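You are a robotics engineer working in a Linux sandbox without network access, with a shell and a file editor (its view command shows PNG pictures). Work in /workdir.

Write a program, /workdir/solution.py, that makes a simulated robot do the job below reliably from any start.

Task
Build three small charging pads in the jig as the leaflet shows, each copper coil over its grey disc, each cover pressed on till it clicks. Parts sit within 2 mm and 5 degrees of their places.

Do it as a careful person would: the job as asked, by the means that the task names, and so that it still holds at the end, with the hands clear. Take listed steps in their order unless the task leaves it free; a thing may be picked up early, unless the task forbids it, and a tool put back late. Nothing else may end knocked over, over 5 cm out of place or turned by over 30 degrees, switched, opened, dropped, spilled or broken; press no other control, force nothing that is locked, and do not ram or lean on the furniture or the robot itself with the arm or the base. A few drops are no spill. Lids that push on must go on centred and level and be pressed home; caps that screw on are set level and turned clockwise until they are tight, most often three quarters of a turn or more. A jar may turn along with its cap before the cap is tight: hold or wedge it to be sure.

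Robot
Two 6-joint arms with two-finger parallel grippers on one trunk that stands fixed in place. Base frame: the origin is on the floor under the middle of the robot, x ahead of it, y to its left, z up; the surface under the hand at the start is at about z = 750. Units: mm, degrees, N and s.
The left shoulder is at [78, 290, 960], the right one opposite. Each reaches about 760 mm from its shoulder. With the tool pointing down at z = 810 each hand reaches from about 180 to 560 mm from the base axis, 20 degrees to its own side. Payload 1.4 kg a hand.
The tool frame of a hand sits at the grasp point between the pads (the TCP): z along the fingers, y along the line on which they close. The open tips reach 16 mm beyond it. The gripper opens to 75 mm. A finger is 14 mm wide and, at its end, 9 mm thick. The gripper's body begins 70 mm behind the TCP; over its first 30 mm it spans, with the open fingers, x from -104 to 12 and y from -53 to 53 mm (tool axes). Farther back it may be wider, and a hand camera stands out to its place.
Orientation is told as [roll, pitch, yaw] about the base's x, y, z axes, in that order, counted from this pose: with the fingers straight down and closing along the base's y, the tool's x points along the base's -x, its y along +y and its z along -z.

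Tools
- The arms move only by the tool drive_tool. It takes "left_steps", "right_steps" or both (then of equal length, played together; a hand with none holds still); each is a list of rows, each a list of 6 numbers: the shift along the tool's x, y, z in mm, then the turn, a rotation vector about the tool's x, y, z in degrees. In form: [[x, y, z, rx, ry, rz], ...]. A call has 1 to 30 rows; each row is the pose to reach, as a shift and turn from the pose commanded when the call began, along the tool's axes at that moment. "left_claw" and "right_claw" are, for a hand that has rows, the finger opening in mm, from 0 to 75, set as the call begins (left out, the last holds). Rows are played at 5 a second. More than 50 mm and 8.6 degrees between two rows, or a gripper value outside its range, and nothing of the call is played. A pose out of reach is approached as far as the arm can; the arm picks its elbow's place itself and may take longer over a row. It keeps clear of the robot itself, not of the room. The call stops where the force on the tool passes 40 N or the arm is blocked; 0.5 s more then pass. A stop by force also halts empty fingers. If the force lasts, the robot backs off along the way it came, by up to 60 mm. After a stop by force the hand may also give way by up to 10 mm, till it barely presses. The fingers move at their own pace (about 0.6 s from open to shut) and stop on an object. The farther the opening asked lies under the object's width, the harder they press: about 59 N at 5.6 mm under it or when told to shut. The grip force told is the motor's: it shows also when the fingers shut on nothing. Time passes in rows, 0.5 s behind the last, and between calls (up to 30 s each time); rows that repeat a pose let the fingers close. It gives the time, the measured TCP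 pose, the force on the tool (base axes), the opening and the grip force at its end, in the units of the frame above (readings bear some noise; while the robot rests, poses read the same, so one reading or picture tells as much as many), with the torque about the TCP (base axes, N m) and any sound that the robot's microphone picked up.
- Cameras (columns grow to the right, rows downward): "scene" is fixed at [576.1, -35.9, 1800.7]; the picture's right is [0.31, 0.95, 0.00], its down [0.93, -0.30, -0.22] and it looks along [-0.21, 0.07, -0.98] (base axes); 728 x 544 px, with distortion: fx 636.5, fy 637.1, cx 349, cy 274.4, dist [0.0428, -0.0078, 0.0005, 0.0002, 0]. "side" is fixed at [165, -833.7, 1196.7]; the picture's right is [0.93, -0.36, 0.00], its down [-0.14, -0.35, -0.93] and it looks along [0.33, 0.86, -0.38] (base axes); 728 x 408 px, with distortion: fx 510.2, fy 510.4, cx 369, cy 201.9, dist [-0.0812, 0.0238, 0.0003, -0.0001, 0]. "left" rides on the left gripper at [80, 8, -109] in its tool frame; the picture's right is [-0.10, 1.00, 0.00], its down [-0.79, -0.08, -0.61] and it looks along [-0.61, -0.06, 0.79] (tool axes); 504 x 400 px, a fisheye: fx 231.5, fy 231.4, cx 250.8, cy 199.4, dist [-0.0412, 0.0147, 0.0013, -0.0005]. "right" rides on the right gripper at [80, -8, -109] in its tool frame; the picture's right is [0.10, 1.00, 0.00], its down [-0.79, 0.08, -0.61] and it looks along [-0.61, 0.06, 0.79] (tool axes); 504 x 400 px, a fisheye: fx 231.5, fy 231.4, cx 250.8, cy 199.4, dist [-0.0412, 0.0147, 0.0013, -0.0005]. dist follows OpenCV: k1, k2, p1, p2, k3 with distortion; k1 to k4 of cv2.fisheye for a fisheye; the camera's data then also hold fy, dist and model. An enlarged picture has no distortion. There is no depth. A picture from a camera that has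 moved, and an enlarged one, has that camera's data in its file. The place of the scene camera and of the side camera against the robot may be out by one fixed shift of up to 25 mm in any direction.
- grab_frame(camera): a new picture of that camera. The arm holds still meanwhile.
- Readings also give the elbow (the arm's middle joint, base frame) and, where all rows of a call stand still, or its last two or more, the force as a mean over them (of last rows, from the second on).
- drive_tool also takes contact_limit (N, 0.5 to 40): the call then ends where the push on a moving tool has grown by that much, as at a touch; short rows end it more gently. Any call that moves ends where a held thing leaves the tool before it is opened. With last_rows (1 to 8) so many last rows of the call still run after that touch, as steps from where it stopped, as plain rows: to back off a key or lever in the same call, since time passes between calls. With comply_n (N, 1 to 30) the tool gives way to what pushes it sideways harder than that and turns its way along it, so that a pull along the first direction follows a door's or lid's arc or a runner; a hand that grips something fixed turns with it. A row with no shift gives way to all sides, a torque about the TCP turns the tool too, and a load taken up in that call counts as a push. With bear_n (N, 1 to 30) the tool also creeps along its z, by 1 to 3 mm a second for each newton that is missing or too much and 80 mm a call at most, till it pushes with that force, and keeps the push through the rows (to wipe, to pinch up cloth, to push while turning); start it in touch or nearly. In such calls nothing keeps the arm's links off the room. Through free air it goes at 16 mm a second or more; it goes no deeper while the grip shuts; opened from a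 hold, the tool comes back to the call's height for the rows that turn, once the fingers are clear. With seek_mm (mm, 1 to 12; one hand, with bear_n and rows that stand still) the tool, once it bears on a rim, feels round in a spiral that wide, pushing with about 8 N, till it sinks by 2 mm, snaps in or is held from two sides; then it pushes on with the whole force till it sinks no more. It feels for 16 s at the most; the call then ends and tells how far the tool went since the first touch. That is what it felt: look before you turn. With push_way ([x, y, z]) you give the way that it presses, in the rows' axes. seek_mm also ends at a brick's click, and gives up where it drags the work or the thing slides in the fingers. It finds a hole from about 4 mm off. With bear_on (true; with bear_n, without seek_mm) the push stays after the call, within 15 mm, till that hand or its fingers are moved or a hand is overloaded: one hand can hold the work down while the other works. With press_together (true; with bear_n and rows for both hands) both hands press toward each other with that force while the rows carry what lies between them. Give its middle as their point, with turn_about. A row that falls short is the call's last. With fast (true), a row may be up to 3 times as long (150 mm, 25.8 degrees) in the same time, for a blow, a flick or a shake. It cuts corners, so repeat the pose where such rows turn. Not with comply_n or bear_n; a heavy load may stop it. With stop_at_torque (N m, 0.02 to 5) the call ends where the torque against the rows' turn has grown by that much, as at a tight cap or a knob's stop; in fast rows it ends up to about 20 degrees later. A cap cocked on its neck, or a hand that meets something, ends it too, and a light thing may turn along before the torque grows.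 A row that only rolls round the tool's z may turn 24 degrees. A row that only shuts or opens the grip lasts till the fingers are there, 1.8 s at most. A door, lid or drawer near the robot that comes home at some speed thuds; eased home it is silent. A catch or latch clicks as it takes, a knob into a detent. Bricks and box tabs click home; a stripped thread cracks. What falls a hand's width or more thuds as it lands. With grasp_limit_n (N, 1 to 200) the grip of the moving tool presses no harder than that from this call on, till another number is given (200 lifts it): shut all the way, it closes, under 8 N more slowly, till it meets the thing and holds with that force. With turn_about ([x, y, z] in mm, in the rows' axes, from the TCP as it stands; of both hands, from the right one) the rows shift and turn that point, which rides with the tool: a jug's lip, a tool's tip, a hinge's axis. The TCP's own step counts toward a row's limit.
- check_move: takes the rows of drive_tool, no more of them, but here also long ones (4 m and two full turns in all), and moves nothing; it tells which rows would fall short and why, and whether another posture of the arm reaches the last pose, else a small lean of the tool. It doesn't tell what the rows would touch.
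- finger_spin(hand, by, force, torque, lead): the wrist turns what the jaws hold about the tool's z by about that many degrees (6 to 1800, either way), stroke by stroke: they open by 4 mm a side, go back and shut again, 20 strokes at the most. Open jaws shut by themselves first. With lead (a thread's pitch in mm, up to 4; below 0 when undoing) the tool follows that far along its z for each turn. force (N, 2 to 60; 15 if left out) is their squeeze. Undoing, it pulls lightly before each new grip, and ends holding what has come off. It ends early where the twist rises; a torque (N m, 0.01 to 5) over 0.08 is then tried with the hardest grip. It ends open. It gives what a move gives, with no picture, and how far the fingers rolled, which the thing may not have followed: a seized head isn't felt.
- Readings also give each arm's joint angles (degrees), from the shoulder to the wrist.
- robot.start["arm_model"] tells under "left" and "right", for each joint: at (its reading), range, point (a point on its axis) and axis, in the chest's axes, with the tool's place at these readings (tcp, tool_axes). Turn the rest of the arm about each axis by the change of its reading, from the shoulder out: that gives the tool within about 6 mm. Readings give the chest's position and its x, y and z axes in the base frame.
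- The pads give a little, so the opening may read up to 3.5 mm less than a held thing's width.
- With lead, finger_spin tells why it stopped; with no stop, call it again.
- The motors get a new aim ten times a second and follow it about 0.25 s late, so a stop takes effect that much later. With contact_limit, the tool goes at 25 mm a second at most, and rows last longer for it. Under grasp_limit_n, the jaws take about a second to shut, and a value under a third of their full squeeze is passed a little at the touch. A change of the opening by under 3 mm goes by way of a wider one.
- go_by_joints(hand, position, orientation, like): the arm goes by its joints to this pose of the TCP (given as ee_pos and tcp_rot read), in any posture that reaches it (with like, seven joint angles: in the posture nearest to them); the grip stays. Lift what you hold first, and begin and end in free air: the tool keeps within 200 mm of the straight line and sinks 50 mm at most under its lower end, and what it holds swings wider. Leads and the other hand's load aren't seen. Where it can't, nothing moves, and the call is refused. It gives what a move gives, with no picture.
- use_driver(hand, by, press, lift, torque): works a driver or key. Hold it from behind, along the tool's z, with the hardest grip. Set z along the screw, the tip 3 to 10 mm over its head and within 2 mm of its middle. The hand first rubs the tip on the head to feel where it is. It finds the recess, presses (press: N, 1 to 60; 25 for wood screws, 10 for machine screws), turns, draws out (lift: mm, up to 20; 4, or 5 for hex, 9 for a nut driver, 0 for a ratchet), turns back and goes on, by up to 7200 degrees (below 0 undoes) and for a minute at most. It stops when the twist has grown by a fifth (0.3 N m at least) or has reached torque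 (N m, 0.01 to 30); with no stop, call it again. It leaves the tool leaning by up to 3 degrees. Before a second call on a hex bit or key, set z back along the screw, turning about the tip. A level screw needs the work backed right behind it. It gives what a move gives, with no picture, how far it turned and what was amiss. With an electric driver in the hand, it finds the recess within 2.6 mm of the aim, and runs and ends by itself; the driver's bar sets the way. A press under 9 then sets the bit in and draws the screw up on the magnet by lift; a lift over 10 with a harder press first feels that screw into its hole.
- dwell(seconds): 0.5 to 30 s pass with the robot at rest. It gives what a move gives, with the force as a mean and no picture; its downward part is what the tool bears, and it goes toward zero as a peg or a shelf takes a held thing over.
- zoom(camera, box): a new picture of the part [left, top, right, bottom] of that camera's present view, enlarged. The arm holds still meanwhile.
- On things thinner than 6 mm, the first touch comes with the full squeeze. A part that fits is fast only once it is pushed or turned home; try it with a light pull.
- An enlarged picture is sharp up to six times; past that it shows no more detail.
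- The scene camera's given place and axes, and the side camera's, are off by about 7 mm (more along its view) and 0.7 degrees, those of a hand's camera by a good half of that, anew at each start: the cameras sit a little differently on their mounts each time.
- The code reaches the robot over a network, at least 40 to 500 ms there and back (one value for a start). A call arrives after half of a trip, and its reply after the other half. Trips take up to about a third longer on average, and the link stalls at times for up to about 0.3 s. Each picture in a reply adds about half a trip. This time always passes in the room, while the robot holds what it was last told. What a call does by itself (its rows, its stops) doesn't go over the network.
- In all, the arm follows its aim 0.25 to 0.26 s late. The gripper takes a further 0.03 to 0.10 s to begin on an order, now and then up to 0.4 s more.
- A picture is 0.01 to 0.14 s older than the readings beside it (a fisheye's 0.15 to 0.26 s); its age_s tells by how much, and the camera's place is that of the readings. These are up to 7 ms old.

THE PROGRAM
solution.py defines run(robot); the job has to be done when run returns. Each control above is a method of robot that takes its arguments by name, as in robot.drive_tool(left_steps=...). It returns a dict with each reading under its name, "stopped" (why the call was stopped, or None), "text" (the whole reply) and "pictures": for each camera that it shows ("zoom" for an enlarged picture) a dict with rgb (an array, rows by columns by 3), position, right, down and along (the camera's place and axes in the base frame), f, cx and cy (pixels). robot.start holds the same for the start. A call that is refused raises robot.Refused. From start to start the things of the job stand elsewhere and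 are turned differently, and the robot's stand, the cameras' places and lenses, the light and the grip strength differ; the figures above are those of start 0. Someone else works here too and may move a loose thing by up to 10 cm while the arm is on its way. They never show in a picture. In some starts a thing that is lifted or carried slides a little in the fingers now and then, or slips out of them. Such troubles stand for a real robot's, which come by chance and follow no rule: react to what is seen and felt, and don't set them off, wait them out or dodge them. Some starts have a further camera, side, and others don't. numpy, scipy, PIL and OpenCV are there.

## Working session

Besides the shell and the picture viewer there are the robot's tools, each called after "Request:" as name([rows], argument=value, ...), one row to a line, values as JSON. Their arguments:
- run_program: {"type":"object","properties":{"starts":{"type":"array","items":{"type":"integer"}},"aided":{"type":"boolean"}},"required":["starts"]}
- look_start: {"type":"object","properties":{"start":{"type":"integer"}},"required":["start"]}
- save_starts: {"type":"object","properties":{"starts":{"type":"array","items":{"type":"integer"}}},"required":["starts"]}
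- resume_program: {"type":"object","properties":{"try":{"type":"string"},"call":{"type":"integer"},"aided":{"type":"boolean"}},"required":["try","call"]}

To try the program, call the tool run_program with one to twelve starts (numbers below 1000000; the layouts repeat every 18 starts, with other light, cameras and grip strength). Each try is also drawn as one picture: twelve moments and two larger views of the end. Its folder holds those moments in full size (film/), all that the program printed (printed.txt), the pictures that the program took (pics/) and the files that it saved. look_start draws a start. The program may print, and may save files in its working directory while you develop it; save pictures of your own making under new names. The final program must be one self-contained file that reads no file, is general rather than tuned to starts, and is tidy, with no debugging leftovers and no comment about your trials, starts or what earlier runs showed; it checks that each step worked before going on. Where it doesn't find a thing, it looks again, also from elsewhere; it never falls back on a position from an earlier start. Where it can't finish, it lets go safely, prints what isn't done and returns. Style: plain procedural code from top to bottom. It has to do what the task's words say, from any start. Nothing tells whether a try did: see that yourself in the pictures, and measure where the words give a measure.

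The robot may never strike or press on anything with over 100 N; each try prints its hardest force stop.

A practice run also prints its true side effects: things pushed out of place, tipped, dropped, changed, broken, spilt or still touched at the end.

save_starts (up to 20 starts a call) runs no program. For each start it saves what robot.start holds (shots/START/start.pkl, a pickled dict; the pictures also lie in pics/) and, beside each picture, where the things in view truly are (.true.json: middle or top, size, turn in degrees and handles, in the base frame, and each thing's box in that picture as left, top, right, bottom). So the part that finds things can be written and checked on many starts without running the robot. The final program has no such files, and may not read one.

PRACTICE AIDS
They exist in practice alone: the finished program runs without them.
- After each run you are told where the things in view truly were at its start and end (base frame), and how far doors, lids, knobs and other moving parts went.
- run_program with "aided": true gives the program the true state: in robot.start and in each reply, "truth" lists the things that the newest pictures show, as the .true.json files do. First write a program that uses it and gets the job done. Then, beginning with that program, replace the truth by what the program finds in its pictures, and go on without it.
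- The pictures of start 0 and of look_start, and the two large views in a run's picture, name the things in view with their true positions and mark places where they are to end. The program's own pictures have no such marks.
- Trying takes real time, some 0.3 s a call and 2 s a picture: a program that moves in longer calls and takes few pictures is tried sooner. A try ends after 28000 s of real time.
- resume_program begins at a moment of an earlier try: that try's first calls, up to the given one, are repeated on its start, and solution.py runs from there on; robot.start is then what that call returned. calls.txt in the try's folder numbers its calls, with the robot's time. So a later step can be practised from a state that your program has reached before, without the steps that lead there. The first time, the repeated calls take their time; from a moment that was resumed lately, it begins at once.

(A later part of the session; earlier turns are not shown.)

View /workdir/a2.png

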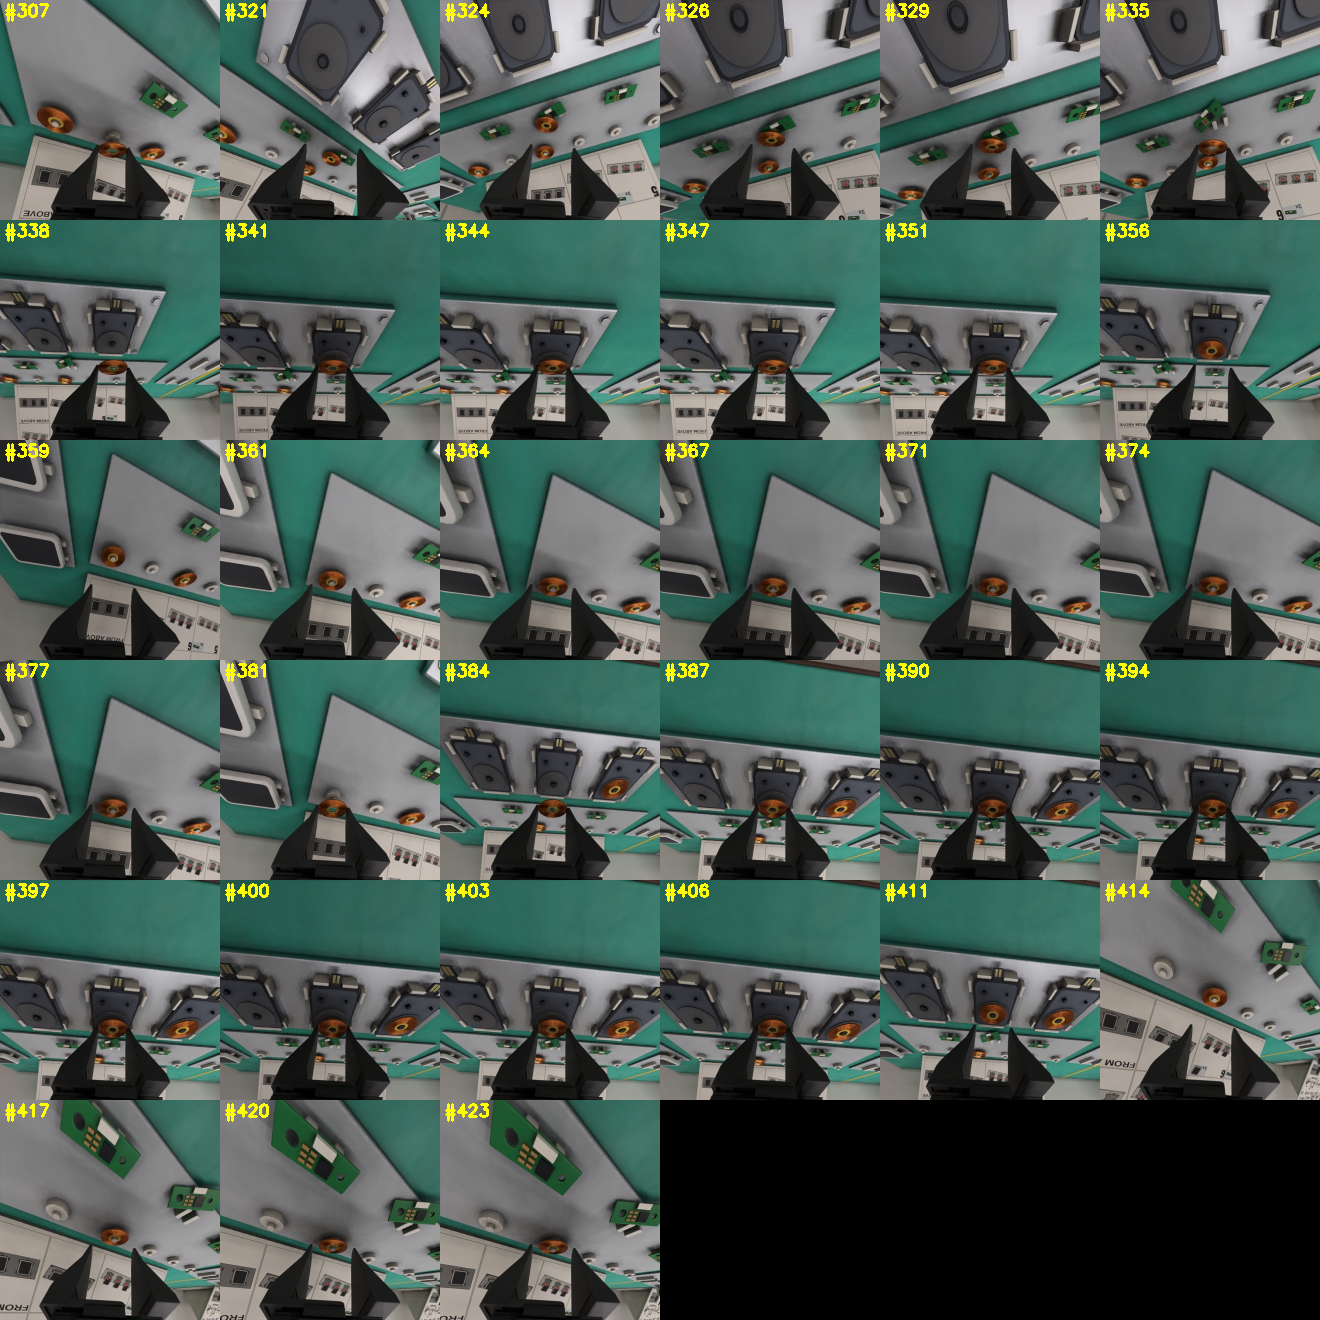

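```bash
cd /workdir && sed -n 620,1200p solution.py
```

```text
    starts = [S for yaw in yaws for S in tilted(flat(*part['T'][:2, 3], TABLE + 12, yaw), tilts)]
    tray = part['tray']
    slots = np.array([(tray['T'] @ slot)[:2, 3] for kind, slot in tray['slots'] if kind == part['kind']])

    def likely(T):
        now, before = (inner_colours(pic, C, part['kind'], T) for pic in (top, first))
        changed = np.median(np.abs(now - before).max(1)) > 0.12 or np.linalg.norm(slots - T[:2, 3], axis=1).min() < 14
        return changed and allowed(T) and likeness(top, C, part, T) > 0.3

    fits = refit_part([top], C, dict(part, sigma=np.array(STRAY_SIGMA)), [], starts, reach, likely, 16)
    found = [(b['score'] * likeness(top, C, part, b['T']), b['T'][:2, 3], b['T']) for b in fits]
    return distinct([f for f in found if f[0] > 0.2], 20, 3)


def survey(top):
    """The fixtures and parts as bodies, and the scene camera's pose; no bodies where a fixture is not found."""
    C, bodies = cam_pose(top), []
    for kind, stock in STOCK:
        C, group = find_fixture(top, C, kind, stock, bodies)
        if overall_match(group) < 0.25:
            return [], C
        group[0]['slots'] = stock
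        group[0]['T'] = raised(group[0]['T'], 2 * (kind == 'jig'))
        group[0]['sigma'] = np.zeros(6) if kind == 'jig' else np.array(TRAY_SIGMA)
        for part in group[1:]:
            part.update(sigma=np.array(PART_SIGMA), tray=group[0], stocked=True,
                        colours=inner_colours(top, C, part['kind'], part['T']))
        bodies += group
    return bodies, C


def follow_tray(top, C, tray, bodies):
    """Moves a tray and the parts still on it in the map, if the picture shows it somewhere else."""
    group = [tray] + [b for b in bodies if b.get('tray') is tray and b['stocked']]
    stock = [(b['kind'], inv(tray['T']) @ b['T']) for b in group[1:]]
    found = find_fixture(top, C, tray['kind'], stock, [b for b in bodies if 'slots' in b and b is not tray])[1]
    if overall_match(found) > 0.35:
        d = gap(tray['T'], found[0]['T'])
        if 5 < np.hypot(d[0], d[1]) + 2 * abs(d[5]) < 200:
            for old, new in zip(group, found):
                old['T'] = flat(*new['T'][:2, 3], old['T'][2, 3], yaw_of(new['T']))
                old['sigma'] = np.array(TRAY_SIGMA if old is tray else PART_SIGMA)


# ---------------------------------------------------------------- kinematics

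LEAST_ELBOW = 27.0
DEAD_BAND = np.array([0.38, 1.35, 0.6, 0.55, 0.75, 0.8])
WOBBLE = 0.42
SHOULDER = np.eye(6)[1]


def make_arm(start, name):
    spec = start['arm_model'][name]
    chest = pose(start['chest position'], np.array(start['chest axes']).T)
    joints = [k for k, (low, high) in enumerate(spec['range']) if high > low]
    axes = np.array(spec['axis'])[joints] @ chest[:3, :3].T
    limits = np.array(spec['range'])[joints].T + [[5], [-5]]
    limits[0, 2] = LEAST_ELBOW
    return dict(name=name, side=1 if name == 'left' else -1, joints=joints, zero=np.array(spec['at'])[joints],
                points=apply(chest, np.array(spec['point'])[joints]), axes=axes / np.linalg.norm(axes, axis=1)[:, None],
                tool=chest @ pose(spec['tcp'], turn(turn_vector(np.array(spec['tool_axes']).T))), limits=limits,
                rests={(k, sense): [] for k in range(6) for sense in (1, -1)}, sense=np.zeros(6),
                mount=inv(read_pose(start, name)) @ cam_pose(start['pictures'][name]),
                sights=[], holds=None, parked=False, ready=False)


def read_pose(reply, name):
    return pose(reply[name + '_ee_pos'], tool_axes(reply[name + '_tcp_rot']))


def forward(arm, q):
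    """The tool's pose as the motors tell it at joint angles q, and its Jacobian."""
    T, points, axes = np.eye(4), np.empty((6, 3)), np.empty((6, 3))
    for k, (point, axis, angle) in enumerate(zip(arm['points'], arm['axes'], q - arm['zero'])):
        points[k], axes[k] = T[:3, :3] @ point + T[:3, 3], T[:3, :3] @ axis
        R = turn(axis * angle)
        T = T @ pose(point - R @ point, R)
    T = T @ arm['tool']
    return T, np.r_[np.radians(np.cross(axes, T[:3, 3] - points)).T, axes.T]


def solve(arm, T, q, limited=True):
    """Joint angles near q that come closest to the tool pose T, keeping its orientation first."""
    low, high = arm['limits'] if limited else (-360, 360)
    weight = np.array([1, 1, 3, 15, 15, 15.0])
    q = np.clip(q, low, high)
    for _ in range(40):
        A, J = forward(arm, q)
        e, J = gap(A, T) * weight, J * weight[:, None]
        for _ in range(3):
            d = np.linalg.solve(J.T @ J + 1e-3 * np.eye(6), J.T @ e)
            stuck = ((q <= low) & (d < 0)) | ((q >= high) & (d > 0))
            if not stuck.any():
                break
            J[:, stuck] = 0
        before, q = q, np.clip(q + d * min(1, 20 / (np.abs(d).max() + 1e-9)), low, high)
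        if np.abs(q - before).max() < 2e-3:
            break
    return q


# ---------------------------------------------------------------- where the hand truly is
# Each look tells how far the hand lies from its reading. A Gaussian process over joint and base offsets
# carries these sights over to other postures.

def error_basis(arm, q):
    T, J = forward(arm, q)
    B = np.eye(6)
    B[:3, 3:] = np.radians(np.cross(np.eye(3), T[:3, 3] - (400, 0, RESTING))).T
    return np.c_[J, B]


def error_spread(apart, age):
    """Covariance of the twelve offsets between two looks, so many degrees and so many looks apart."""
    steady = np.array([4, 4, 4, 4, 4, 4, 20, 20, 8, 0.3, 0.3, 1.0])
    by_posture = np.array([0.3, 0.4, 0.4, 0.4, 0.4, 0.4, 1.5, 1.5, 1.5, 0.1, 0.1, 0.1])
    passing = np.array([0.2, 0.1, 0.1, 0.15, 0.25, 0.2, 0.6, 0.6, 0.6, 0.1, 0.1, 0.1])
    return (steady ** 2 + by_posture ** 2 * np.exp(-0.5 * (apart[..., None] / 30) ** 2)
            + passing ** 2 * np.exp(-age[..., None] / 3))


def learn_error(arm, T):
    """Takes in that the tool truly is at T now."""
    sights = arm['sights']
    sights.append((arm['q'], error_basis(arm, arm['q']), gap(forward(arm, arm['q'])[0], T)))
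    if len(sights) > 60:
        Q = np.array([s[0] for s in sights])
        apart = np.linalg.norm(Q[:, None] - Q, axis=2) + np.tril(np.full((len(Q), len(Q)), 1e3))
        del sights[apart[:-8].min(1).argmin()]
    Q, F, E = (np.array(column) for column in zip(*sights))
    n = np.arange(len(Q))
    spread = error_spread(np.linalg.norm(Q[:, None] - Q, axis=2), np.abs(n[:, None] - n))
    K = np.einsum('iak,ijk,jbk->iajb', F, spread, F, optimize=True).reshape(E.size, E.size)
    K += np.diag(np.tile([0.005, 0.005, 0.005, 0.002, 0.002, 0.002], len(Q)))
    arm['pulls'] = Q, np.einsum('iak,ia->ik', F, np.linalg.solve(K, E.ravel()).reshape(E.shape))


def arm_error(arm, q):
    if not arm['sights']:
        return np.zeros(6)
    Q, pulls = arm['pulls']
    spread = error_spread(np.linalg.norm(Q - q, axis=1), np.arange(len(Q))[::-1])
    return error_basis(arm, q) @ (spread * pulls).sum(0)


def hand_pose(arm, q=None):
    q = arm['q'] if q is None else q
    return nudged(forward(arm, q)[0], arm_error(arm, q))


def joints_for(arm, T, q):
    """Joint readings near q at which the tool truly is at T."""
    for _ in range(6):
        before, q = q, solve(arm, nudged(T, -arm_error(arm, q)), q)
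        if np.abs(q - before).max() < 0.05:
            break
    return q


def outward(arm, T):
    """The direction from the arm's shoulder to the pose T."""
    way = T[:2, 3] - arm['points'][0, :2]
    return np.degrees(np.arctan2(way[1], way[0]))


def posture(arm, T):
    """Joint readings with the elbow up for the true tool pose T, and how far they fall short of it."""
    q = joints_for(arm, T, np.array([-outward(arm, T), 40, 80, 55, 90, 0]))
    e = gap(hand_pose(arm, q), T)
    return q, np.linalg.norm(e[:3]) + 5 * np.linalg.norm(e[3:])


# ---------------------------------------------------------------- moving

def listen(cell, reply):
    """Counts the clicks that a reply tells of."""
    cell['snaps'] += any('heard' in line and 'snap' in line for line in reply.get('text', '').splitlines())
    return reply


def take_readings(cell, reply):
    for arm in cell['arms']:
        name = arm['name']
        arm['q'] = solve(arm, read_pose(reply, name), np.array(reply[name + '_joint angles'])[arm['joints']], False)
        arm['width'] = reply[name + '_gripper_width']
        if arm['holds'] and arm['width'] < arm['slip width']:
            arm['holds'].update(T=hand_pose(arm) @ arm['grip'], lost=True)
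            arm['holds'] = None
    return listen(cell, reply)


def jump(cell, arm, q):
    """Goes by the joints, which also makes the commanded pose known."""
    arm['aim'] = forward(arm, q + (lags(arm, q, 1) + lags(arm, q, -1)) / 2)[0]
    like = np.zeros(7)
    like[arm['joints']] = q
    try:
        reply = cell['robot'].go_by_joints(hand=arm['name'], position=arm['aim'][:3, 3].tolist(),
                                           orientation=tool_angles(arm['aim']).tolist(), like=like.tolist())
        take_readings(cell, reply)
    except cell['robot'].Refused:
        arm['aim'] = forward(arm, arm['q'])[0]


def play(cell, arm, aims, claw=None, **options):
    """Commands the tool through the poses aims, in as many rows and calls as that takes."""
    path = [arm['aim']]
    for T in aims:
        start, d = path[-1], gap(path[-1], T)
        n = int(max(np.linalg.norm(d[:3]) / 48, np.linalg.norm(d[3:]) / 8.2)) + 1
        path += [nudged(start, d * k / n) for k in range(1, n + 1)]
    if claw is not None:
        options[arm['name'] + '_claw'] = float(np.clip(claw, 0, 75))
    for first in range(1, len(path), 30):
        rows = [gap(np.eye(4), inv(arm['aim']) @ T).tolist() for T in path[first:first + 30]]
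        reply = take_readings(cell, cell['robot'].drive_tool(**{arm['name'] + '_steps': rows}, **options))
        arm['aim'] = path[first + len(rows) - 1]
        if reply['stopped']:
            jump(cell, arm, arm['q'])
            break
    return reply


def lags(arm, q, sense):
    """How far behind its aim each joint comes to rest near q when it runs in the direction sense."""
    out = sense * DEAD_BAND
    for k in range(6):
        if arm['rests'][k, sense]:
            Q, lag, trust = (np.array(column[::-1]) for column in zip(*arm['rests'][k, sense][-60:]))
            near, age = np.exp(-0.5 * ((Q - q)[:, :3] ** 2).sum(1) / 10 ** 2), np.arange(len(Q))
            weight = trust * (0.02 + near * (0.15 + 0.6 ** age))
            out[k] = (weight @ lag + 0.05 * out[k]) / (weight.sum() + 0.05)
    return out


def follow(cell, arm, path, claw=None, push=False):
    """Leads the joints along a path of readings, aiming ahead of each by its lag.

    The wrist's aim wobbles inside its dead band, which keeps the robot's own pose solver from resting early.
    At the end the aim goes to the middle of the dead band, where nothing creeps, unless the hand is to push.
    """
    start = before = arm['q']
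    ahead, behind = lags(arm, path[-1], 1), lags(arm, path[-1], -1)
    middle, band = (ahead + behind) / 2, (ahead - behind) / 2
    sense, aims = np.zeros(6), []
    for q in path:
        moves = np.abs(q - before) > 0.03
        sense, before = np.where(moves, np.sign(q - before), sense), np.where(moves, q, before)
        aims.append(q + middle + band * sense)
    rows = np.array([(start + middle + aims[0]) / 2] + aims + aims[-1:] * 3)
    rows[::-1, 5] += WOBBLE * ((-1.0) ** np.arange(len(rows)) * (sense[5] or 1) - sense[5])
    if not push:
        halfway = np.r_[0.5 * (band * sense)[:5], -WOBBLE * (sense[5] or 1)]
        rows = np.vstack([rows, path[-1] + middle + halfway, path[-1] + middle])
    stopped = play(cell, arm, [forward(arm, q)[0] for q in rows], claw)['stopped']
    arm['parked'], arm['sense'] = False, np.where(sense, sense, arm['sense'])
    for k in np.flatnonzero(sense * (not stopped and not push)):
        stuck = abs(arm['q'][k] - start[k]) < min(0.08, 0.5 * abs(path[-1][k] - start[k]))
        lag = sense[k] * np.clip(sense[k] * (aims[-1][k] - arm['q'][k]) + 0.15 * stuck, 0, 2.5 * DEAD_BAND[k])
        arm['rests'][k, sense[k]].append((arm['q'], lag, 0.3 if len(path) > 6 else 1.0))
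    return not stopped


def straight(arm, q, T, step):
    """Joint readings that take the tool from where it is at q to the true pose T in a line."""
    here = hand_pose(arm, q)
    d, path = gap(here, T), [q]
    n = int(max(np.linalg.norm(d[:3]) / step, np.linalg.norm(d[3:]) * 4 / step)) + 1
    for k in range(1, n + 1):
        path.append(joints_for(arm, nudged(here, d * k / n), path[-1]))
    return path[1:]


def move(cell, arm, T, claw=None, step=6.0, push=False):
    return follow(cell, arm, straight(arm, arm['q'], T, step), claw, push)


def tip_gap(A, B):
    """Shift and turn of the fingertips from tool pose A to B: along the hand's heading, across it and up."""
    tip = pose((0, 0, 15))
    return (gap(A @ tip, B @ tip).reshape(2, 3) @ turn((0, 0, yaw_of(B)))).ravel()


def miss(arm, q, T, hover=0):
    """The way from joint angles q to the true pose T, or to the place hover above T on the shoulder's arc."""
    error = tip_gap(hand_pose(arm, q), T)
    if hover:
        arc = tip_gap(hand_pose(arm, q + SHOULDER), T) - error
        error[:2] -= error[2] * arc[:2] / arc[2]
        error[2] += hover
    return error


def adjust(cell, arm, T, tolerance, hover=0, push=False):
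    """A short move toward the true pose T by as few joints as will do, since each one lands a little off."""
    q, tolerance = arm['q'], np.array(tolerance)
    error = miss(arm, q, T, hover) / tolerance
    J = np.array([error - miss(arm, q + d, T, hover) / tolerance for d in np.eye(6)]).T
    options = []
    for used in itertools.product((0, 1), repeat=6):
        d = np.linalg.solve((J * used).T @ (J * used) + 0.01 * np.eye(6), (J * used).T @ error)
        d = np.clip(q + d, *(arm['limits'] + [[-3], [3]])) - q
        scatter = np.where(d * arm['sense'] > 0, 0.08, 0.14) * used
        options.append((((error - J @ d) ** 2).sum() + ((J * scatter) ** 2).sum() + 100 * (not any(used)), d))
    d = min(options, key=lambda o: o[0])[1]
    n = int(np.linalg.norm(J[:3] @ d * tolerance[:3]) / 3) + 1
    return follow(cell, arm, [q + d * k / n for k in range(1, n + 1)], push=push)


def swing(cell, arm, rise, push=False):
    """Raises or lowers the hand by the shoulder alone, whose arc no lag of any joint can bend."""
    q, n = arm['q'], int(abs(rise) / 2.5) + 1
    d = SHOULDER * rise / (forward(arm, q)[1][2] @ SHOULDER)
    return follow(cell, arm, [q + d * k / n for k in range(1, n + 1)], push=push)


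def travel(cell, arm, T, claw=None):
    """Rises clear of the things on the table and swings over to the true pose T."""
    here, goal = hand_pose(arm), posture(arm, T)[0]
    low = max(here[2, 3], min(T[2, 3], RESTING + 60))
    path = [arm['q']] + straight(arm, arm['q'], raised(here, low - here[2, 3]), 12)
    start = path[-1]
    d = gap(hand_pose(arm, start), T)
    n = int(max(np.linalg.norm(d[:3]) / 35, np.linalg.norm(d[3:]) / 7)) + 2
    for t in np.sin(np.arange(1, n + 1) / n * np.pi / 2):
        q = start + (goal - start) * t
        A = hand_pose(arm, q)
        path.append(joints_for(arm, raised(A, low + (T[2, 3] - low) * t - A[2, 3]), q))
    return follow(cell, arm, path[1:], claw)


def set_claw(cell, arm, width, **options):
    return play(cell, arm, [arm['aim']] * 2, width, **options)


def rest_pose(arm):
    return pose((260, 450 * arm['side'], 960), POINTING_DOWN)


def park(cell, arm):
    if not arm['parked']:
        travel(cell, arm, raised(hand_pose(arm), max(0, RESTING + 90 - hand_pose(arm)[2, 3])))
        travel(cell, arm, rest_pose(arm))
        arm['parked'] = True


# ---------------------------------------------------------------- looking with a hand

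WIDE_VIEW, FINGER_VIEW = [110, 10, 390, 290], [172, 110, 332, 270]


def snap(cell, arm, box):
    reply = listen(cell, cell['robot'].zoom(camera=arm['name'], box=box))
    return dict(reply['pictures']['zoom'])


def fingers(arm, models, T):
    half = arm['width'] / 2 + 0.17
    return [dict(model=models[s], T=T @ pose((0, s * half, 0)), sigma=np.zeros(6)) for s in (1, -1)]


def calibrate_mount(cell, arm):
    """Finds where the hand's camera sits from the outlines of the fingers at two openings."""
    bodies = []
    for width in (35, 75):
        set_claw(cell, arm, width)
        pic = snap(cell, arm, FINGER_VIEW)
        bodies += [dict(b, pics=[pic]) for b in fingers(arm, FINGER_OUTLINES, np.eye(4))]
    starts = [nudged(arm['mount'], np.array([shift, shift, 0, 0, 0, 0])) for shift in (0, 3, -3)]
    fits = [fit(None, start, (5, 5, 5, 0.3, 0.3, 0.3), bodies, (16, 10, 6, 4, 2, 1)) for start in starts]
    mount, bodies = max(fits, key=lambda f: overall_match(f[1]))
    if overall_match(bodies) > 0.35:
        arm['mount'] = mount
    return overall_match(bodies) > 0.35


def hand_bulk(arm, T):
    return fingers(arm, FINGER_BULKS, T) + [dict(model=PALM, T=T, sigma=np.zeros(6))]


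def see_grip(arm, pics):
    """Finds how the part sits in the fingers now, searching wider where it has slid or turned."""
    part, before = arm['holds'], arm['grip']

    def between_pads(T):
        return np.linalg.norm(gap(before, T)[:3]) < 10 and abs(gap(before, T)[1]) < 3

    body = dict(model=part['model'], T=before, sigma=np.array([2, 1, 2, 3, 4, 3.0]))
    bulk = hand_bulk(arm, np.eye(4))
    fits = refit(pics, arm['mount'], body, bulk, allowed=between_pads)
    if not fits or fits[0]['match'] < 0.9 * arm['grip match']:
        turns = [(0, a, 0) for a in range(-32, 33, 8)]
        if part['kind'] == 'cover':
            square_up = np.degrees(np.cross(before[:3, 1], (0, np.sign(before[1, 1]), 0)))
            turns += [square_up * (a, 0, b) for a in (0, 0.5, 1) for b in (0, 0.5, 1)]
        starts = [nudged(before, np.r_[0, 0, 0, d]) for d in turns]
        fits = refit(pics, arm['mount'], body, bulk, starts, 8, between_pads, level=arm['mount'][:3, 2])
    part['match'] = fits[0]['match'] if fits else 0
    if part['match'] > 0.3:
        arm['grip'], arm['grip match'] = fits[0]['T'], max(part['match'], 0.97 * min(arm['grip match'], 0.6))


def locate(arm, pics, world, degrees):
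    """The camera's pose and the bodies of world as they best match the pictures, and whether these agree."""
    def scene_from(C):
        T, held = C @ inv(arm['mount']), arm['holds']
        riding = hand_bulk(arm, T) + ([dict(model=held['model'], T=T @ arm['grip'], sigma=np.zeros(6))] if held else [])
        return world + [dict(b, held=True) for b in riding]

    expected, fits = hand_pose(arm) @ arm['mount'], []
    for reach in (degrees, 2 * degrees + 3):
        cameras = likely_cameras(pics[0], expected, scene_from(expected), reach) if reach else []
        spread = np.repeat([3 + 1.5 * reach, 0.8 + 0.3 * reach], 3)
        for C in cameras + [expected] * (not fits):
            fits.append(fit(pics[:1], C, spread, scene_from(C), (8, 5, 3, 1.5, 1) if reach else (6, 3, 1.5, 1)))
        C, bodies = max(fits, key=lambda f: overall_match(f[1]))
        wide = overall_match(bodies)
        if wide > 0.5:
            break
    if len(pics) > 1:
        C, bodies = fit(pics, C, spread, scene_from(C), (5, 3, 2, 1.5, 1), bodies)
    return C, bodies, overall_match(bodies) > wide - 0.09


def look(cell, arm, degrees=0, loose=None, close=True, veil=None):
    """Matches the map to the hand's pictures and updates the hand's true pose, the map and the grip.

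    degrees is how far the view may be from the expected one; loose is a body and how far it may have moved;
    veil is a body that only hides others. A stretched arm sways after a move, so it is given time to calm down.
    """
    hand = hand_pose(arm)
    things = [b for b in cell['bodies'] if not b.get('lost') and b is not arm['holds']
              and np.linalg.norm(b['T'][:2, 3] - hand[:2, 3]) < (400 if 'slots' in b else 230)]
    world = [dict(b, sigma=np.array(loose[1]) if loose and b is loose[0] else b['sigma']) for b in things]
    if veil:
        world.append(dict(model=dict(veil['model'], W=0 * veil['model']['W']), T=veil['T'], sigma=np.zeros(6)))
    for pause in (0.5 * (arm['q'][2] < 60), 1):
        time.sleep(pause)
        pics = [snap(cell, arm, box) for box in [WIDE_VIEW] + [FINGER_VIEW] * bool(close or arm['holds'])]
        if arm['holds']:
            see_grip(arm, pics)
        C, bodies, agree = locate(arm, pics, world, degrees)
        if agree:
            break
    T = C @ inv(arm['mount'])
    good = overall_match(bodies) > 0.3 and (len(arm['sights']) < 3 or np.linalg.norm(gap(hand, T)[:3]) < 25)
    arm['view'] = pics, C if good else hand @ arm['mount']
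    if not good:
        return False
    learn_error(arm, T)
    for thing, b in zip(things, bodies):
        thing['seen'], thing['match'] = b['seen'], b['match']
        if b['match'] > 0.3:
            least = (0.3, 0.3, 0.3, 0.3, 0.3, 0.05 if 'slots' in thing else 0.3)
            thing['T'], thing['sigma'] = b['T'], np.where(thing['sigma'] > 0, np.maximum(b['left'], least), 0)
            if 'nest' in thing:
                thing['T'] = nudged(thing['nest'], np.clip(gap(thing['nest'], b['T']), -1.2, 1.2))
    return True


def apart_from_others(cell, part):
    """A test of whether a pose is clear of the other parts that could be taken for this one."""
    others = [b['T'][:2, 3] for b in cell['bodies']
              if b is not part and not b.get('lost') and (b['kind'] == part['kind'] or b.get('stocked'))]
    return lambda T: np.linalg.norm(T[:2, 3] - np.reshape(others, (-1, 2)), axis=1).min(initial=99) > 14


def lacks_green(cell, pic, C, board):
    """How much less green the board looks than it did on its tray, allowing for this camera's colour cast."""
    around = flat(*board['T'][:2, 3], TABLE + 5), np.vstack([ring(r, 0) for r in (35, 50, 65)])
    cast = np.median(colours(pic, C, *around) - colours(cell['first view'], cell['scene'], *around), axis=0)
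    red, green, _ = np.median(inner_colours(pic, C, 'board', board['T']) - cast - board['colours'], axis=0)
    return max(0, red - green - 0.1)


def inspect(cell, arm, part, reach, starts=None, seated=None):
    """Looks how a part lies that may be tilted and up to reach from where it is taken to be, or from the starts.

    The pose seated, where one is given, is preferred to any that matches little better.
    """
    part['lost'] = True
    look(cell, arm, 2, veil=None if starts else part)
    pics, C = arm['view']
    body = dict(part, sigma=np.array(STRAY_SIGMA if starts else (2, 2, 2, 4, 4, 2.0)))
    bulk, free = hand_bulk(arm, C @ inv(arm['mount'])), apart_from_others(cell, part)
    fits = refit_part(pics, C, body, bulk, starts or tilted(part['T'], [10]), reach, free, 10 if starts else 5)
    if starts and part['kind'] == 'board':
        fits = [dict(b, score=b['score'] - lacks_green(cell, pics[0], C, b)) for b in fits]
        fits.sort(key=lambda b: -b['score'])
    if seated is not None:
        snug = refit(pics, C, dict(part, T=seated, sigma=np.array(SEATED_SIGMA)), bulk)
        fits = [b for b in snug if all(b['score'] > other['score'] - 0.07 for other in fits)] + fits
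    if fits and fits[0]['score'] > (0.35 if starts else 0.3):
        part.update(model=fits[0]['model'], T=fits[0]['T'], sigma=np.array([1, 1, 1, 2, 2, 1.0]), lost=False)
    return not part['lost']


def wake(cell, arm):
    """Parks the other arm and, the first time, finds out where this one's hand and camera truly are."""
    for other in cell['arms']:
        if other is not arm:
            park(cell, other)
    jig = cell['jig']['T']
    for x, y, z in ((70, 80, 130), (30, 100, 150), (100, 40, 140)):
        if not arm['ready']:
            travel(cell, arm, pose(apply(jig, (x, y * arm['side'], z)), POINTING_DOWN))
            arm['ready'] = calibrate_mount(cell, arm) and look(cell, arm, 14, close=False)
    return arm['ready']


# ---------------------------------------------------------------- choosing a grip
# A hold tells where the pads meet a part (x, y, z), how wide it is there, and how high the fingertips end.
# A seat is a body and the place on it where a part is to lie.

HOLDS = {
    'shell': dict(x=0, y=0, z=1.2, width=56, tips=-4.5),
    'disc': dict(x=0, y=0, z=1, width=45, tips=-2.4),
    'coil': dict(x=0, y=0, z=0.9, width=40, tips=-1.9),
    'board': dict(x=0, y=0, z=0.8, width=44, tips=-2.2),
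    'cover': dict(x=0, y=0, z=5.5, width=56, tips=1.5),
}
POST_HOLD = dict(x=POST_X, y=0, z=7, width=8.7, tips=FLOOR)
HIGH_HOLD = dict(x=0, y=0, z=7, width=56, tips=4.4)
SIDE_HOLD = dict(x=0, y=0, z=0.8, width=16.7, tips=-2.2)
END_HOLD = dict(x=0, y=14, z=0.8, width=16.7, tips=-5)
GRIP_FORCE, OPENING = 22, 14
# How far above its seat a part first meets what guides it, and the height at which it must be centred on it.
ENTRY = {'shell': (4.7, 2.7), 'disc': (6.0, 4.5), 'coil': (4.0, 2.6), 'board': (5.4, 4.0), 'cover': (2.4, 1.0)}
# The way of the held end of a board that is turned over, along and above the middle of its two supports.
SWIVEL_UP, SWIVEL_DOWN = [(-30, 23.5), (-20, 28), (-11, 29), (0, 28)], [(15, 16), (15, 3)]
SWIVEL_LEAN = tool_axes((0, -35, 180))
# Points on the end of a finger, and the foremost corners of the gripper.
FINGER_END = np.array([(x, y, z) for z, back in ((17.2, -8), (12, -10), (4, -15), (-10, -24))
                       for x in np.linspace(back, 8, 5) for y in (0, 4.5, 9)])
CORNERS = [(-104, -53, -70), (-104, 53, -70), (0, 0, 17)]


def place(seat):
    return seat[0]['T'] @ seat[1]


def seat_of(cell, kind, k):
    if kind == 'shell':
        return cell['jig'], flat(0, NESTS[k], 0.1)
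    x, z = dict(disc=(POST_X, FLOOR), coil=(POST_X, FLOOR + 2), board=(PINS_X, FLOOR), cover=(0, 2.3))[kind]
    return cell['pads'][k]['shell'], flat(x, 0, z)


def free_seats(cell, part):
    """Where else the part can rest: the empty places of its tray and, for a shell, the empty nests."""
    seats = [(part['tray'], slot) for kind, slot in part['tray']['slots'] if kind == part['kind']]
    seats += [seat_of(cell, 'shell', k) for k in range(3) if part['kind'] == 'shell']
    free = apart_from_others(cell, part)
    return [seat for seat in seats if free(place(seat))]


def spot(hold):
    return np.array([hold['x'], hold['y'], hold['z']], float)


def grip_pose(hold, pitch, skew):
    """The tool's pose in the part's frame, leaning forward by pitch and turned by skew."""
    R = turn((0, 0, skew)) @ turn((0, -pitch, 0)) @ POINTING_DOWN
    pad = np.array([1 + np.clip(pitch / 4, -3, 3), 0, 0])
    pad[2] = (hold['z'] + ((FINGERTIP - pad) @ R[2]).min() - hold['tips']) / R[2, 2]
    return pose(spot(hold) - R @ (pad if -20 < pitch < 40 else (0, 0, 12.5)), R)


def is_stray(part):
    """Whether the part lies off any seat, so that its height and tilt are open."""
    return bool(part['sigma'][2] > 0)


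def on_rails(part):
    """Whether the part is a cover that lies on a pair of its rack's rails, flat or tipped over one of them."""
    x, y, z = apply(inv(part['tray']['T']), part['T'][:3, 3])
    return part['kind'] == 'cover' and abs(x - round(x, -2)) < 30 and abs(x) < 130 and abs(y) < 30 and abs(z) < 12


def like_turns(arm, kind, T, most):
```

```bash
cd /workdir && sed -n 1200,1520p solution.py
```

```text
def like_turns(arm, kind, T, most):
    """Turns of a part at T that make no difference to it; a round one is turned to suit the arm."""
    if kind in ROUND:
        return [flat(0, 0, 0, np.clip(outward(arm, T), -limit, limit) - yaw_of(T)) for limit in most]
    return [np.eye(4)] + [flat(0, 0, 0, 180)] * (kind == 'cover')


def has_room(cell, arm, T):
    """Whether the hand at T is clear of the robot's trunk and of the leaflet behind the peg board."""
    back = apply(nudged(T, -arm_error(arm, arm['q'])), (60, 0, -150))
    x, y, z = apply(inv(cell['peg board']['T']) @ T, CORNERS).T
    return T[2, 2] < -0.79 and (back[0] > 195 or abs(back[1]) > 280) and ((x < 84 + 0.58 * z) | (np.abs(y) > 235)).all()


def strain(cell, arm, T):
    """A cost for the tool pose T that grows as the elbow straightens, since the arm then lands less exactly."""
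    if np.linalg.norm(apply(T, (-45, 0, -240))[:2] - arm['points'][0, :2]) > 580 or not has_room(cell, arm, T):
        return np.inf
    q, short = posture(arm, raised(T, 12))
    return (max(0, 60 - q[2]) / 6.5) ** 3 if short < 0.5 and q[2] > LEAST_ELBOW + 4 else np.inf


def blocked(cell, part, T, width):
    """How far the fingers at T would have to rise to close on the part without meeting anything else."""
    widths = width + np.linspace(0, OPENING, 3)
    P = apply(T, np.vstack([(FINGER_END + (0, w / 2, 0)) * (1, s, 1) for s in (1, -1) for w in widths]))
    rise = TABLE - P[:, 2].min()
    for b in cell['bodies']:
        if b is not part and not b.get('lost') and ('slots' in b or np.linalg.norm((b['T'] - T)[:2, 3]) < 100):
            Q = apply(inv(b['T']), P)
            for planes in b['model']['bulk']:
                over = (Q[:, :2] @ planes[:-2, :2].T < planes[:-2, 3] + planes[:-2, 2] * planes[-2, 3]).all(1)
                rise = max([rise, *(planes[-1, 3] - Q[over, 2])])
    return rise


def grips_for(part, purpose):
    """The ways to hold a part, as (hold, the tool's pose in the part's frame, cost).

    The purpose 'fit' takes grips that suit the part's seat; a stray part may be taken off its middle. 'carry' also
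    allows a shell by its post, which reaches farther, and a board from any side. 'turn' takes a board by one end.
    """
    kind, stray = part['kind'], is_stray(part)
    if purpose == 'turn':
        holds = [(dict(END_HOLD, y=s * END_HOLD['y']), 90 * s) for s in (1, -1)]
        return [(hold, grip_pose(hold, pitch, skew), 15 + pitch) for hold, skew in holds for pitch in range(-15, 1, 5)]
    holds = [(HOLDS[kind], 0, 0)]
    if stray and kind == 'cover':
        holds += [(dict(HIGH_HOLD, x=x), 0, 2 + abs(x) / 3) for x in (0, -20, 20)]
    if stray and kind in ('shell', 'board'):
        holds += [(dict(HOLDS[kind], x=x), 0, 4) for x in ((-8, 8) if kind == 'shell' else (-4, 4))]
    if purpose == 'carry' and kind == 'shell':
        holds += [(POST_HOLD, skew, 15) for skew in (90, -90) + (0, 180) * stray]
    if purpose == 'carry' and kind == 'board':
        rolled, on_supports = abs(part['T'][2, 0]), abs(part['T'][2, 3] - RESTING) < 3
        holds += [(HOLDS[kind], 180, 0)]
        holds += [(SIDE_HOLD, skew, 2 + min(30, 140 * rolled + 30 * on_supports)) for skew in (90, -90)]
    pitches = range(-45, 80, 5) if purpose == 'carry' and kind in SMALL else range(-10 * stray, 36, 5)
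    return [(hold, grip_pose(hold, pitch, skew), abs(pitch) + extra)
            for hold, skew, extra in holds for pitch in pitches]


def plan(cell, part, target=None, purpose='fit'):
    """The easiest grip with which one arm both takes the part and reaches the pose target, or None."""
    kind, stray, options = part['kind'], is_stray(part), []
    for (hold, G, extra), arm in itertools.product(grips_for(part, purpose), cell['arms']):
        turns = like_turns(arm, kind, part['T'], [35])
        if stray and kind in ROUND:
            turns = [flat(0, 0, 0, yaw - yaw_of(part['T'])) for yaw in range(-105, 106, 15)]
        for S in turns:
            T, rise = part['T'] @ S @ G, 0
            cost = extra + np.linalg.norm(T[:2, 3] - arm['points'][0, :2]) / 100
            cost += sum(10 for other in part.get('missed', ()) if (np.abs(gap(T, other)) < (3, 3, 9, 12, 12, 12)).all())
            if stray and has_room(cell, arm, T):
                rise = max(0, blocked(cell, part, raised(T, max(0.3, -hold['tips'])), hold['width']))
                if kind == 'cover' and rise > 4 and not on_rails(part):
                    continue
                cost += 12 * max(0, rise - 0.7) + 0.5 * tilt_of(T @ pose(R=POINTING_DOWN)) + abs(tool_angles(T)[2]) / 30
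            options.append(dict(cost=cost, rise=rise, arm=arm, hold=hold, G=G, turn=S, seat_turn=np.eye(4)))
    best = dict(cost=np.inf)
    for way in sorted(options, key=lambda o: o['cost']):
        arm = way['arm']
        if way['cost'] < best['cost']:
            way['strain'] = strain(cell, arm, part['T'] @ way['turn'] @ way['G'])
            way['cost'] += way['strain']
        if way['cost'] < best['cost'] and target is not None:
            turns = like_turns(arm, kind, target, [0, 30])
            ends = [(strain(cell, arm, target @ S @ way['G']) + k, S) for k, S in enumerate(turns)]
            extra, way['seat_turn'] = min(ends, key=lambda end: end[0])
            way['cost'] += extra
        best = min(best, way, key=lambda o: o['cost'])
    return best if best['cost'] < np.inf else None


# ---------------------------------------------------------------- taking and setting down

def servo(cell, arm, goal, tolerance, hover=0, tries=8):
    """Moves and looks till the hand is within tolerance of goal(), as miss counts it."""
    held = arm['holds']
    for attempt in range(tries + 1):
        error = miss(arm, arm['q'], goal(), hover)
        if (np.abs(error) < np.array(tolerance) * (1 + 0.1 * attempt)).all():
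            return True
        if attempt == tries or not adjust(cell, arm, goal(), tolerance, hover):
            return False
        if not look(cell, arm) or arm['holds'] is not held:
            return False


def draw_up(cell, arm):
    move(cell, arm, raised(hand_pose(arm), 25), step=5)


def let_go(cell, arm):
    """Opens the fingers a little and draws the hand up."""
    if arm['holds']:
        arm['holds']['T'], arm['holds'] = hand_pose(arm) @ arm['grip'], None
    follow(cell, arm, [arm['q']])
    set_claw(cell, arm, arm['width'] + 7)
    draw_up(cell, arm)


def pick(cell, part, way):
    """Takes the part and lifts it clear; tells whether it is in the fingers."""
    arm, hold, stray = way['arm'], way['hold'], is_stray(part)
    part['T'] = part['T'] @ way['turn']

    def goal(height=0):
        return raised(part['T'] @ way['G'], height)

    def in_sight():
        return part['match'] > 0.28

    opening = hold['width'] + OPENING
    travel(cell, arm, goal(55), opening)
    if not (look(cell, arm, 4, (part, (3, 3, stray, 2 * stray, 2 * stray, 3)), close=False) and in_sight()
            and shows_its_side(arm['view'][0][0], arm['view'][1], part)):
        part['lost'] = True
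        return False
    if strain(cell, arm, goal()) > way['strain'] + 25:
        return False
    feel = stray and hold['tips'] < 0 or hold is POST_HOLD
    hover, tolerance = feel * (1.5 + max(0, -hold['tips'])), (1.5, 1.0, 0.7 + 0.5 * (feel or stray), 0.8, 2, 2)
    if not (move(cell, arm, goal(16), step=12) and look(cell, arm, 1.5) and in_sight()
            and servo(cell, arm, lambda: goal(16), (4, 3, 5, 3, 3, 4)) and in_sight()
            and servo(cell, arm, lambda: goal(hover), tolerance) and in_sight()):
        part['missed'] = part.get('missed', []) + [goal()]
        draw_up(cell, arm)
        jump(cell, arm, arm['q'])
        return False
    if feel:
        backed = hold is POST_HOLD or blocked(cell, part, goal(), hold['width']) > -hold['tips'] - 1.5
        move(cell, arm, goal(-3 * backed), push=True)
    set_claw(cell, arm, 0, grasp_limit_n=GRIP_FORCE)
    if not -4 < arm['width'] - hold['width'] < 2:
        part.update(missed=part.get('missed', []) + [goal()], lost=stray and arm['width'] < 3)
        set_claw(cell, arm, opening)
        draw_up(cell, arm)
        return False
    grip = inv(hand_pose(arm)) @ part['T']
    grip[1, 3] -= apply(grip, spot(hold))[1]
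    arm.update({'holds': part, 'grip': grip, 'grip match': 1.0, 'slip width': hold['width'] - 5.5})
    part['stocked'] = False
    draw_up(cell, arm)
    if arm['holds']:
        look(cell, arm, 1.5)
    return arm['holds'] is part


def tip_depth(arm):
    """How far the fingertips reach below the part in the hand."""
    tips = [FINGERTIP + (0, s * arm['width'] / 2, 0) for s in (1, -1)]
    return -apply(inv(arm['grip']), np.vstack(tips))[:, 2].min()


def seat_grip(cell, arm, target, G):
    """The tool's pose that sets the held part on the pose target, as level as the arm's reach allows."""
    for share in np.linspace(0, 1, 6):
        slant = share * turn_vector(G[:3, :3] @ arm['grip'][:3, :3])
        T = target @ pose(R=turn(slant)) @ inv(arm['grip'])
        if has_room(cell, arm, T) and posture(arm, raised(T, 8))[1] < 1:
            break
    return T


def insert(cell, arm, target, G, slack):
    """Carries the held part over target() and lowers it onto its guide; tells whether it has gone in.

    slack widens the tolerances for a place that has no guide. A cover that has clicked goes in like its shell.
    """
    kind, snaps = 'shell' if arm['holds'].get('clicked') else arm['holds']['kind'], cell['snaps']
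    entry, mouth = np.array(ENTRY[kind]) + (kind in SMALL) * max(0, tip_depth(arm) - ENTRY[kind][1] - 0.5)
    tolerance = np.minimum(np.array([0.55, 0.55, 1.5, 1.2, 1.5, 0.8]) * slack, 2)

    def goal(height=0):
        return raised(seat_grip(cell, arm, target(), G), height)

    def offset():
        return gap(target(), hand_pose(arm) @ arm['grip'])

    def seen(degrees=0):
        return arm['holds'] and look(cell, arm, degrees)

    if not (travel(cell, arm, goal(45)) and seen(4) and move(cell, arm, goal(entry + 10), step=12) and seen(1.5)):
        return False
    for attempt in range(5):
        centred = servo(cell, arm, lambda: goal(mouth), tolerance, entry + 3.5 - mouth)
        if not arm['holds']:
            return False
        lowest = 0 if kind in ('shell', 'cover') else max(0, tip_depth(arm))
        for depth in (2, 7) if centred else ():
            if depth == 2:
                swing(cell, arm, lowest - depth - offset()[2], push=True)
            else:
                adjust(cell, arm, goal(lowest - depth), tolerance, push=True)
            if cell['snaps'] > snaps or not seen():
                return cell['snaps'] > snaps
            aside, height = np.hypot(*offset()[:2]) / slack, offset()[2]
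            home = 2 if kind == 'cover' and depth > 2 else max(lowest + 0.8, mouth - 1, slack / 2)
            if cell['snaps'] > snaps or aside < 1.4 and height < home:
                return True
            if aside > 2.5:
                break
        if centred and aside < 1 and height < mouth + 0.5 * slack and attempt > 0:
            return True
        swing(cell, arm, entry + 3.5 - offset()[2])
        if cell['snaps'] > snaps and arm['holds']:
            return swing(cell, arm, -2 - offset()[2], push=True)
        if not seen():
            return False
    return False


def carry(cell, part, seat, way):
    """Takes the part, sets it on the seat, lets go and looks how it lies."""
    arm, slack, snaps = way['arm'], 3 if seat[0] is part['tray'] else 1, cell['snaps']

    def target():
        return place(seat) @ way['seat_turn']

    if not wake(cell, arm):
        return
    if pick(cell, part, way):
        seated = any(cell['snaps'] > snaps or arm['holds'] and insert(cell, arm, target, way['G'], slack)
                     for _ in range(2))
        if arm['holds'] and not seated:
            travel(cell, arm, raised(seat_grip(cell, arm, target(), way['G']), 20))
            move(cell, arm, seat_grip(cell, arm, target(), way['G']), step=3, push=True)
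        if arm['holds']:
            let_go(cell, arm)
    if not part.get('lost'):
        inspect(cell, arm, part, 10, seated=target() if part['kind'] in ROUND else None)


def lay_flat(cell, part, seat, way):
    """Takes a small part that lies awkwardly and sets it down between the peg board's pegs, where it falls flat."""
    arm, tray = way['arm'], cell['peg board']
    if wake(cell, arm) and pick(cell, part, way):
        held, options = np.vstack([apply(arm['grip'], part['model']['P']), FINGERTIP]), []
        for y, yaw, pitch in itertools.product((-50, 50), range(-90, 91, 30), (-10, 5, 20, 33)):
            R = tool_axes((0, -pitch, yaw))
            T = pose((-14, y, 0) - R @ arm['grip'][:3, 3], R)
            T = tray['T'] @ raised(T, -11 - apply(T, held)[:, 2].min())
            twist = abs(yaw_of(T @ arm['grip'])) * (part['kind'] == 'board' and not is_overturned(part)) + abs(yaw) / 3
            cost = tilt_of(T @ arm['grip']) + twist / 3 + 12 * max(0, blocked(cell, part, T, arm['width']) - 1)
            options.append((cost + min(strain(cell, arm, T), 999) + abs(T[1, 3] - place(seat)[1, 3]) / 10, T))
        T = min(options, key=lambda o: o[0])[1]
        if travel(cell, arm, raised(T, 35)) and arm['holds']:
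            look(cell, arm, 4)
            move(cell, arm, raised(T, -1.5), step=4, push=True)
        if arm['holds']:
            let_go(cell, arm)
            part['T'] = flat(*part['T'][:2, 3], RESTING - 11, yaw_of(part['T']))
    if not part.get('lost'):
        inspect(cell, arm, part, 14)


def turn_over(cell, board, seat, way):
    """Turns a board over that lies on a pair of supports with its back up.

    The fingers hold it lightly by one end and let the other hang. That end catches on the first support,
    so the board swivels in the fingers as they pass over it, and comes to lie on the supports again.
    """
    arm, held_end = way['arm'], spot(way['hold'])
    heading = flat(0, 0, 0, 90 * arm['side'])

    def hinge_at(x, z):
        return place(seat) @ heading @ pose((x, 0, z) - SWIVEL_LEAN @ apply(arm['grip'], held_end), SWIVEL_LEAN)

    def start(height=0):
        x, _, z = SWIVEL_LEAN @ arm['grip'][:3, 1] * -np.sign(held_end[1]) * (22 + END_HOLD['y'])
        return hinge_at(-16 - x, height - 7 - z)

    def sweep(points):
        path = [arm['q']]
        for x, z in points:
            path += straight(arm, path[-1], hinge_at(x, z), 2.5)
        if arm['holds']:
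            follow(cell, arm, path[1:], push=True)
        return apply(inv(place(seat) @ heading) @ hand_pose(arm) @ arm['grip'], held_end)[0]

    if wake(cell, arm) and pick(cell, board, way):
        travel(cell, arm, start(35))
        if arm['holds'] and look(cell, arm, 4):
            servo(cell, arm, start, (2, 1.5, 1.5, 3, 3, 3))
        if arm['holds']:
            set_claw(cell, arm, 0, grasp_limit_n=4)
            sweep(SWIVEL_UP)
            any(sweep([(x, 26)]) > 3 for x in (9, 15, 21, 27))
            sweep(SWIVEL_DOWN)
        if arm['holds']:
            let_go(cell, arm)
            board.update(model=MODELS['board'], T=place(seat))
    if not board.get('lost'):
        inspect(cell, arm, board, 14, [S @ flat(0, 0, 0, yaw) for S in tilted(board['T'], [14]) for yaw in (0, 180)])


def lies_on(part, seat, slack=1):
    """Whether the part, as last inspected, lies flat on the seat; the map then takes it to be there."""
    T = place(seat)
    d, tilt = gap(T, part['T']), tilt_of(part['T'])
```

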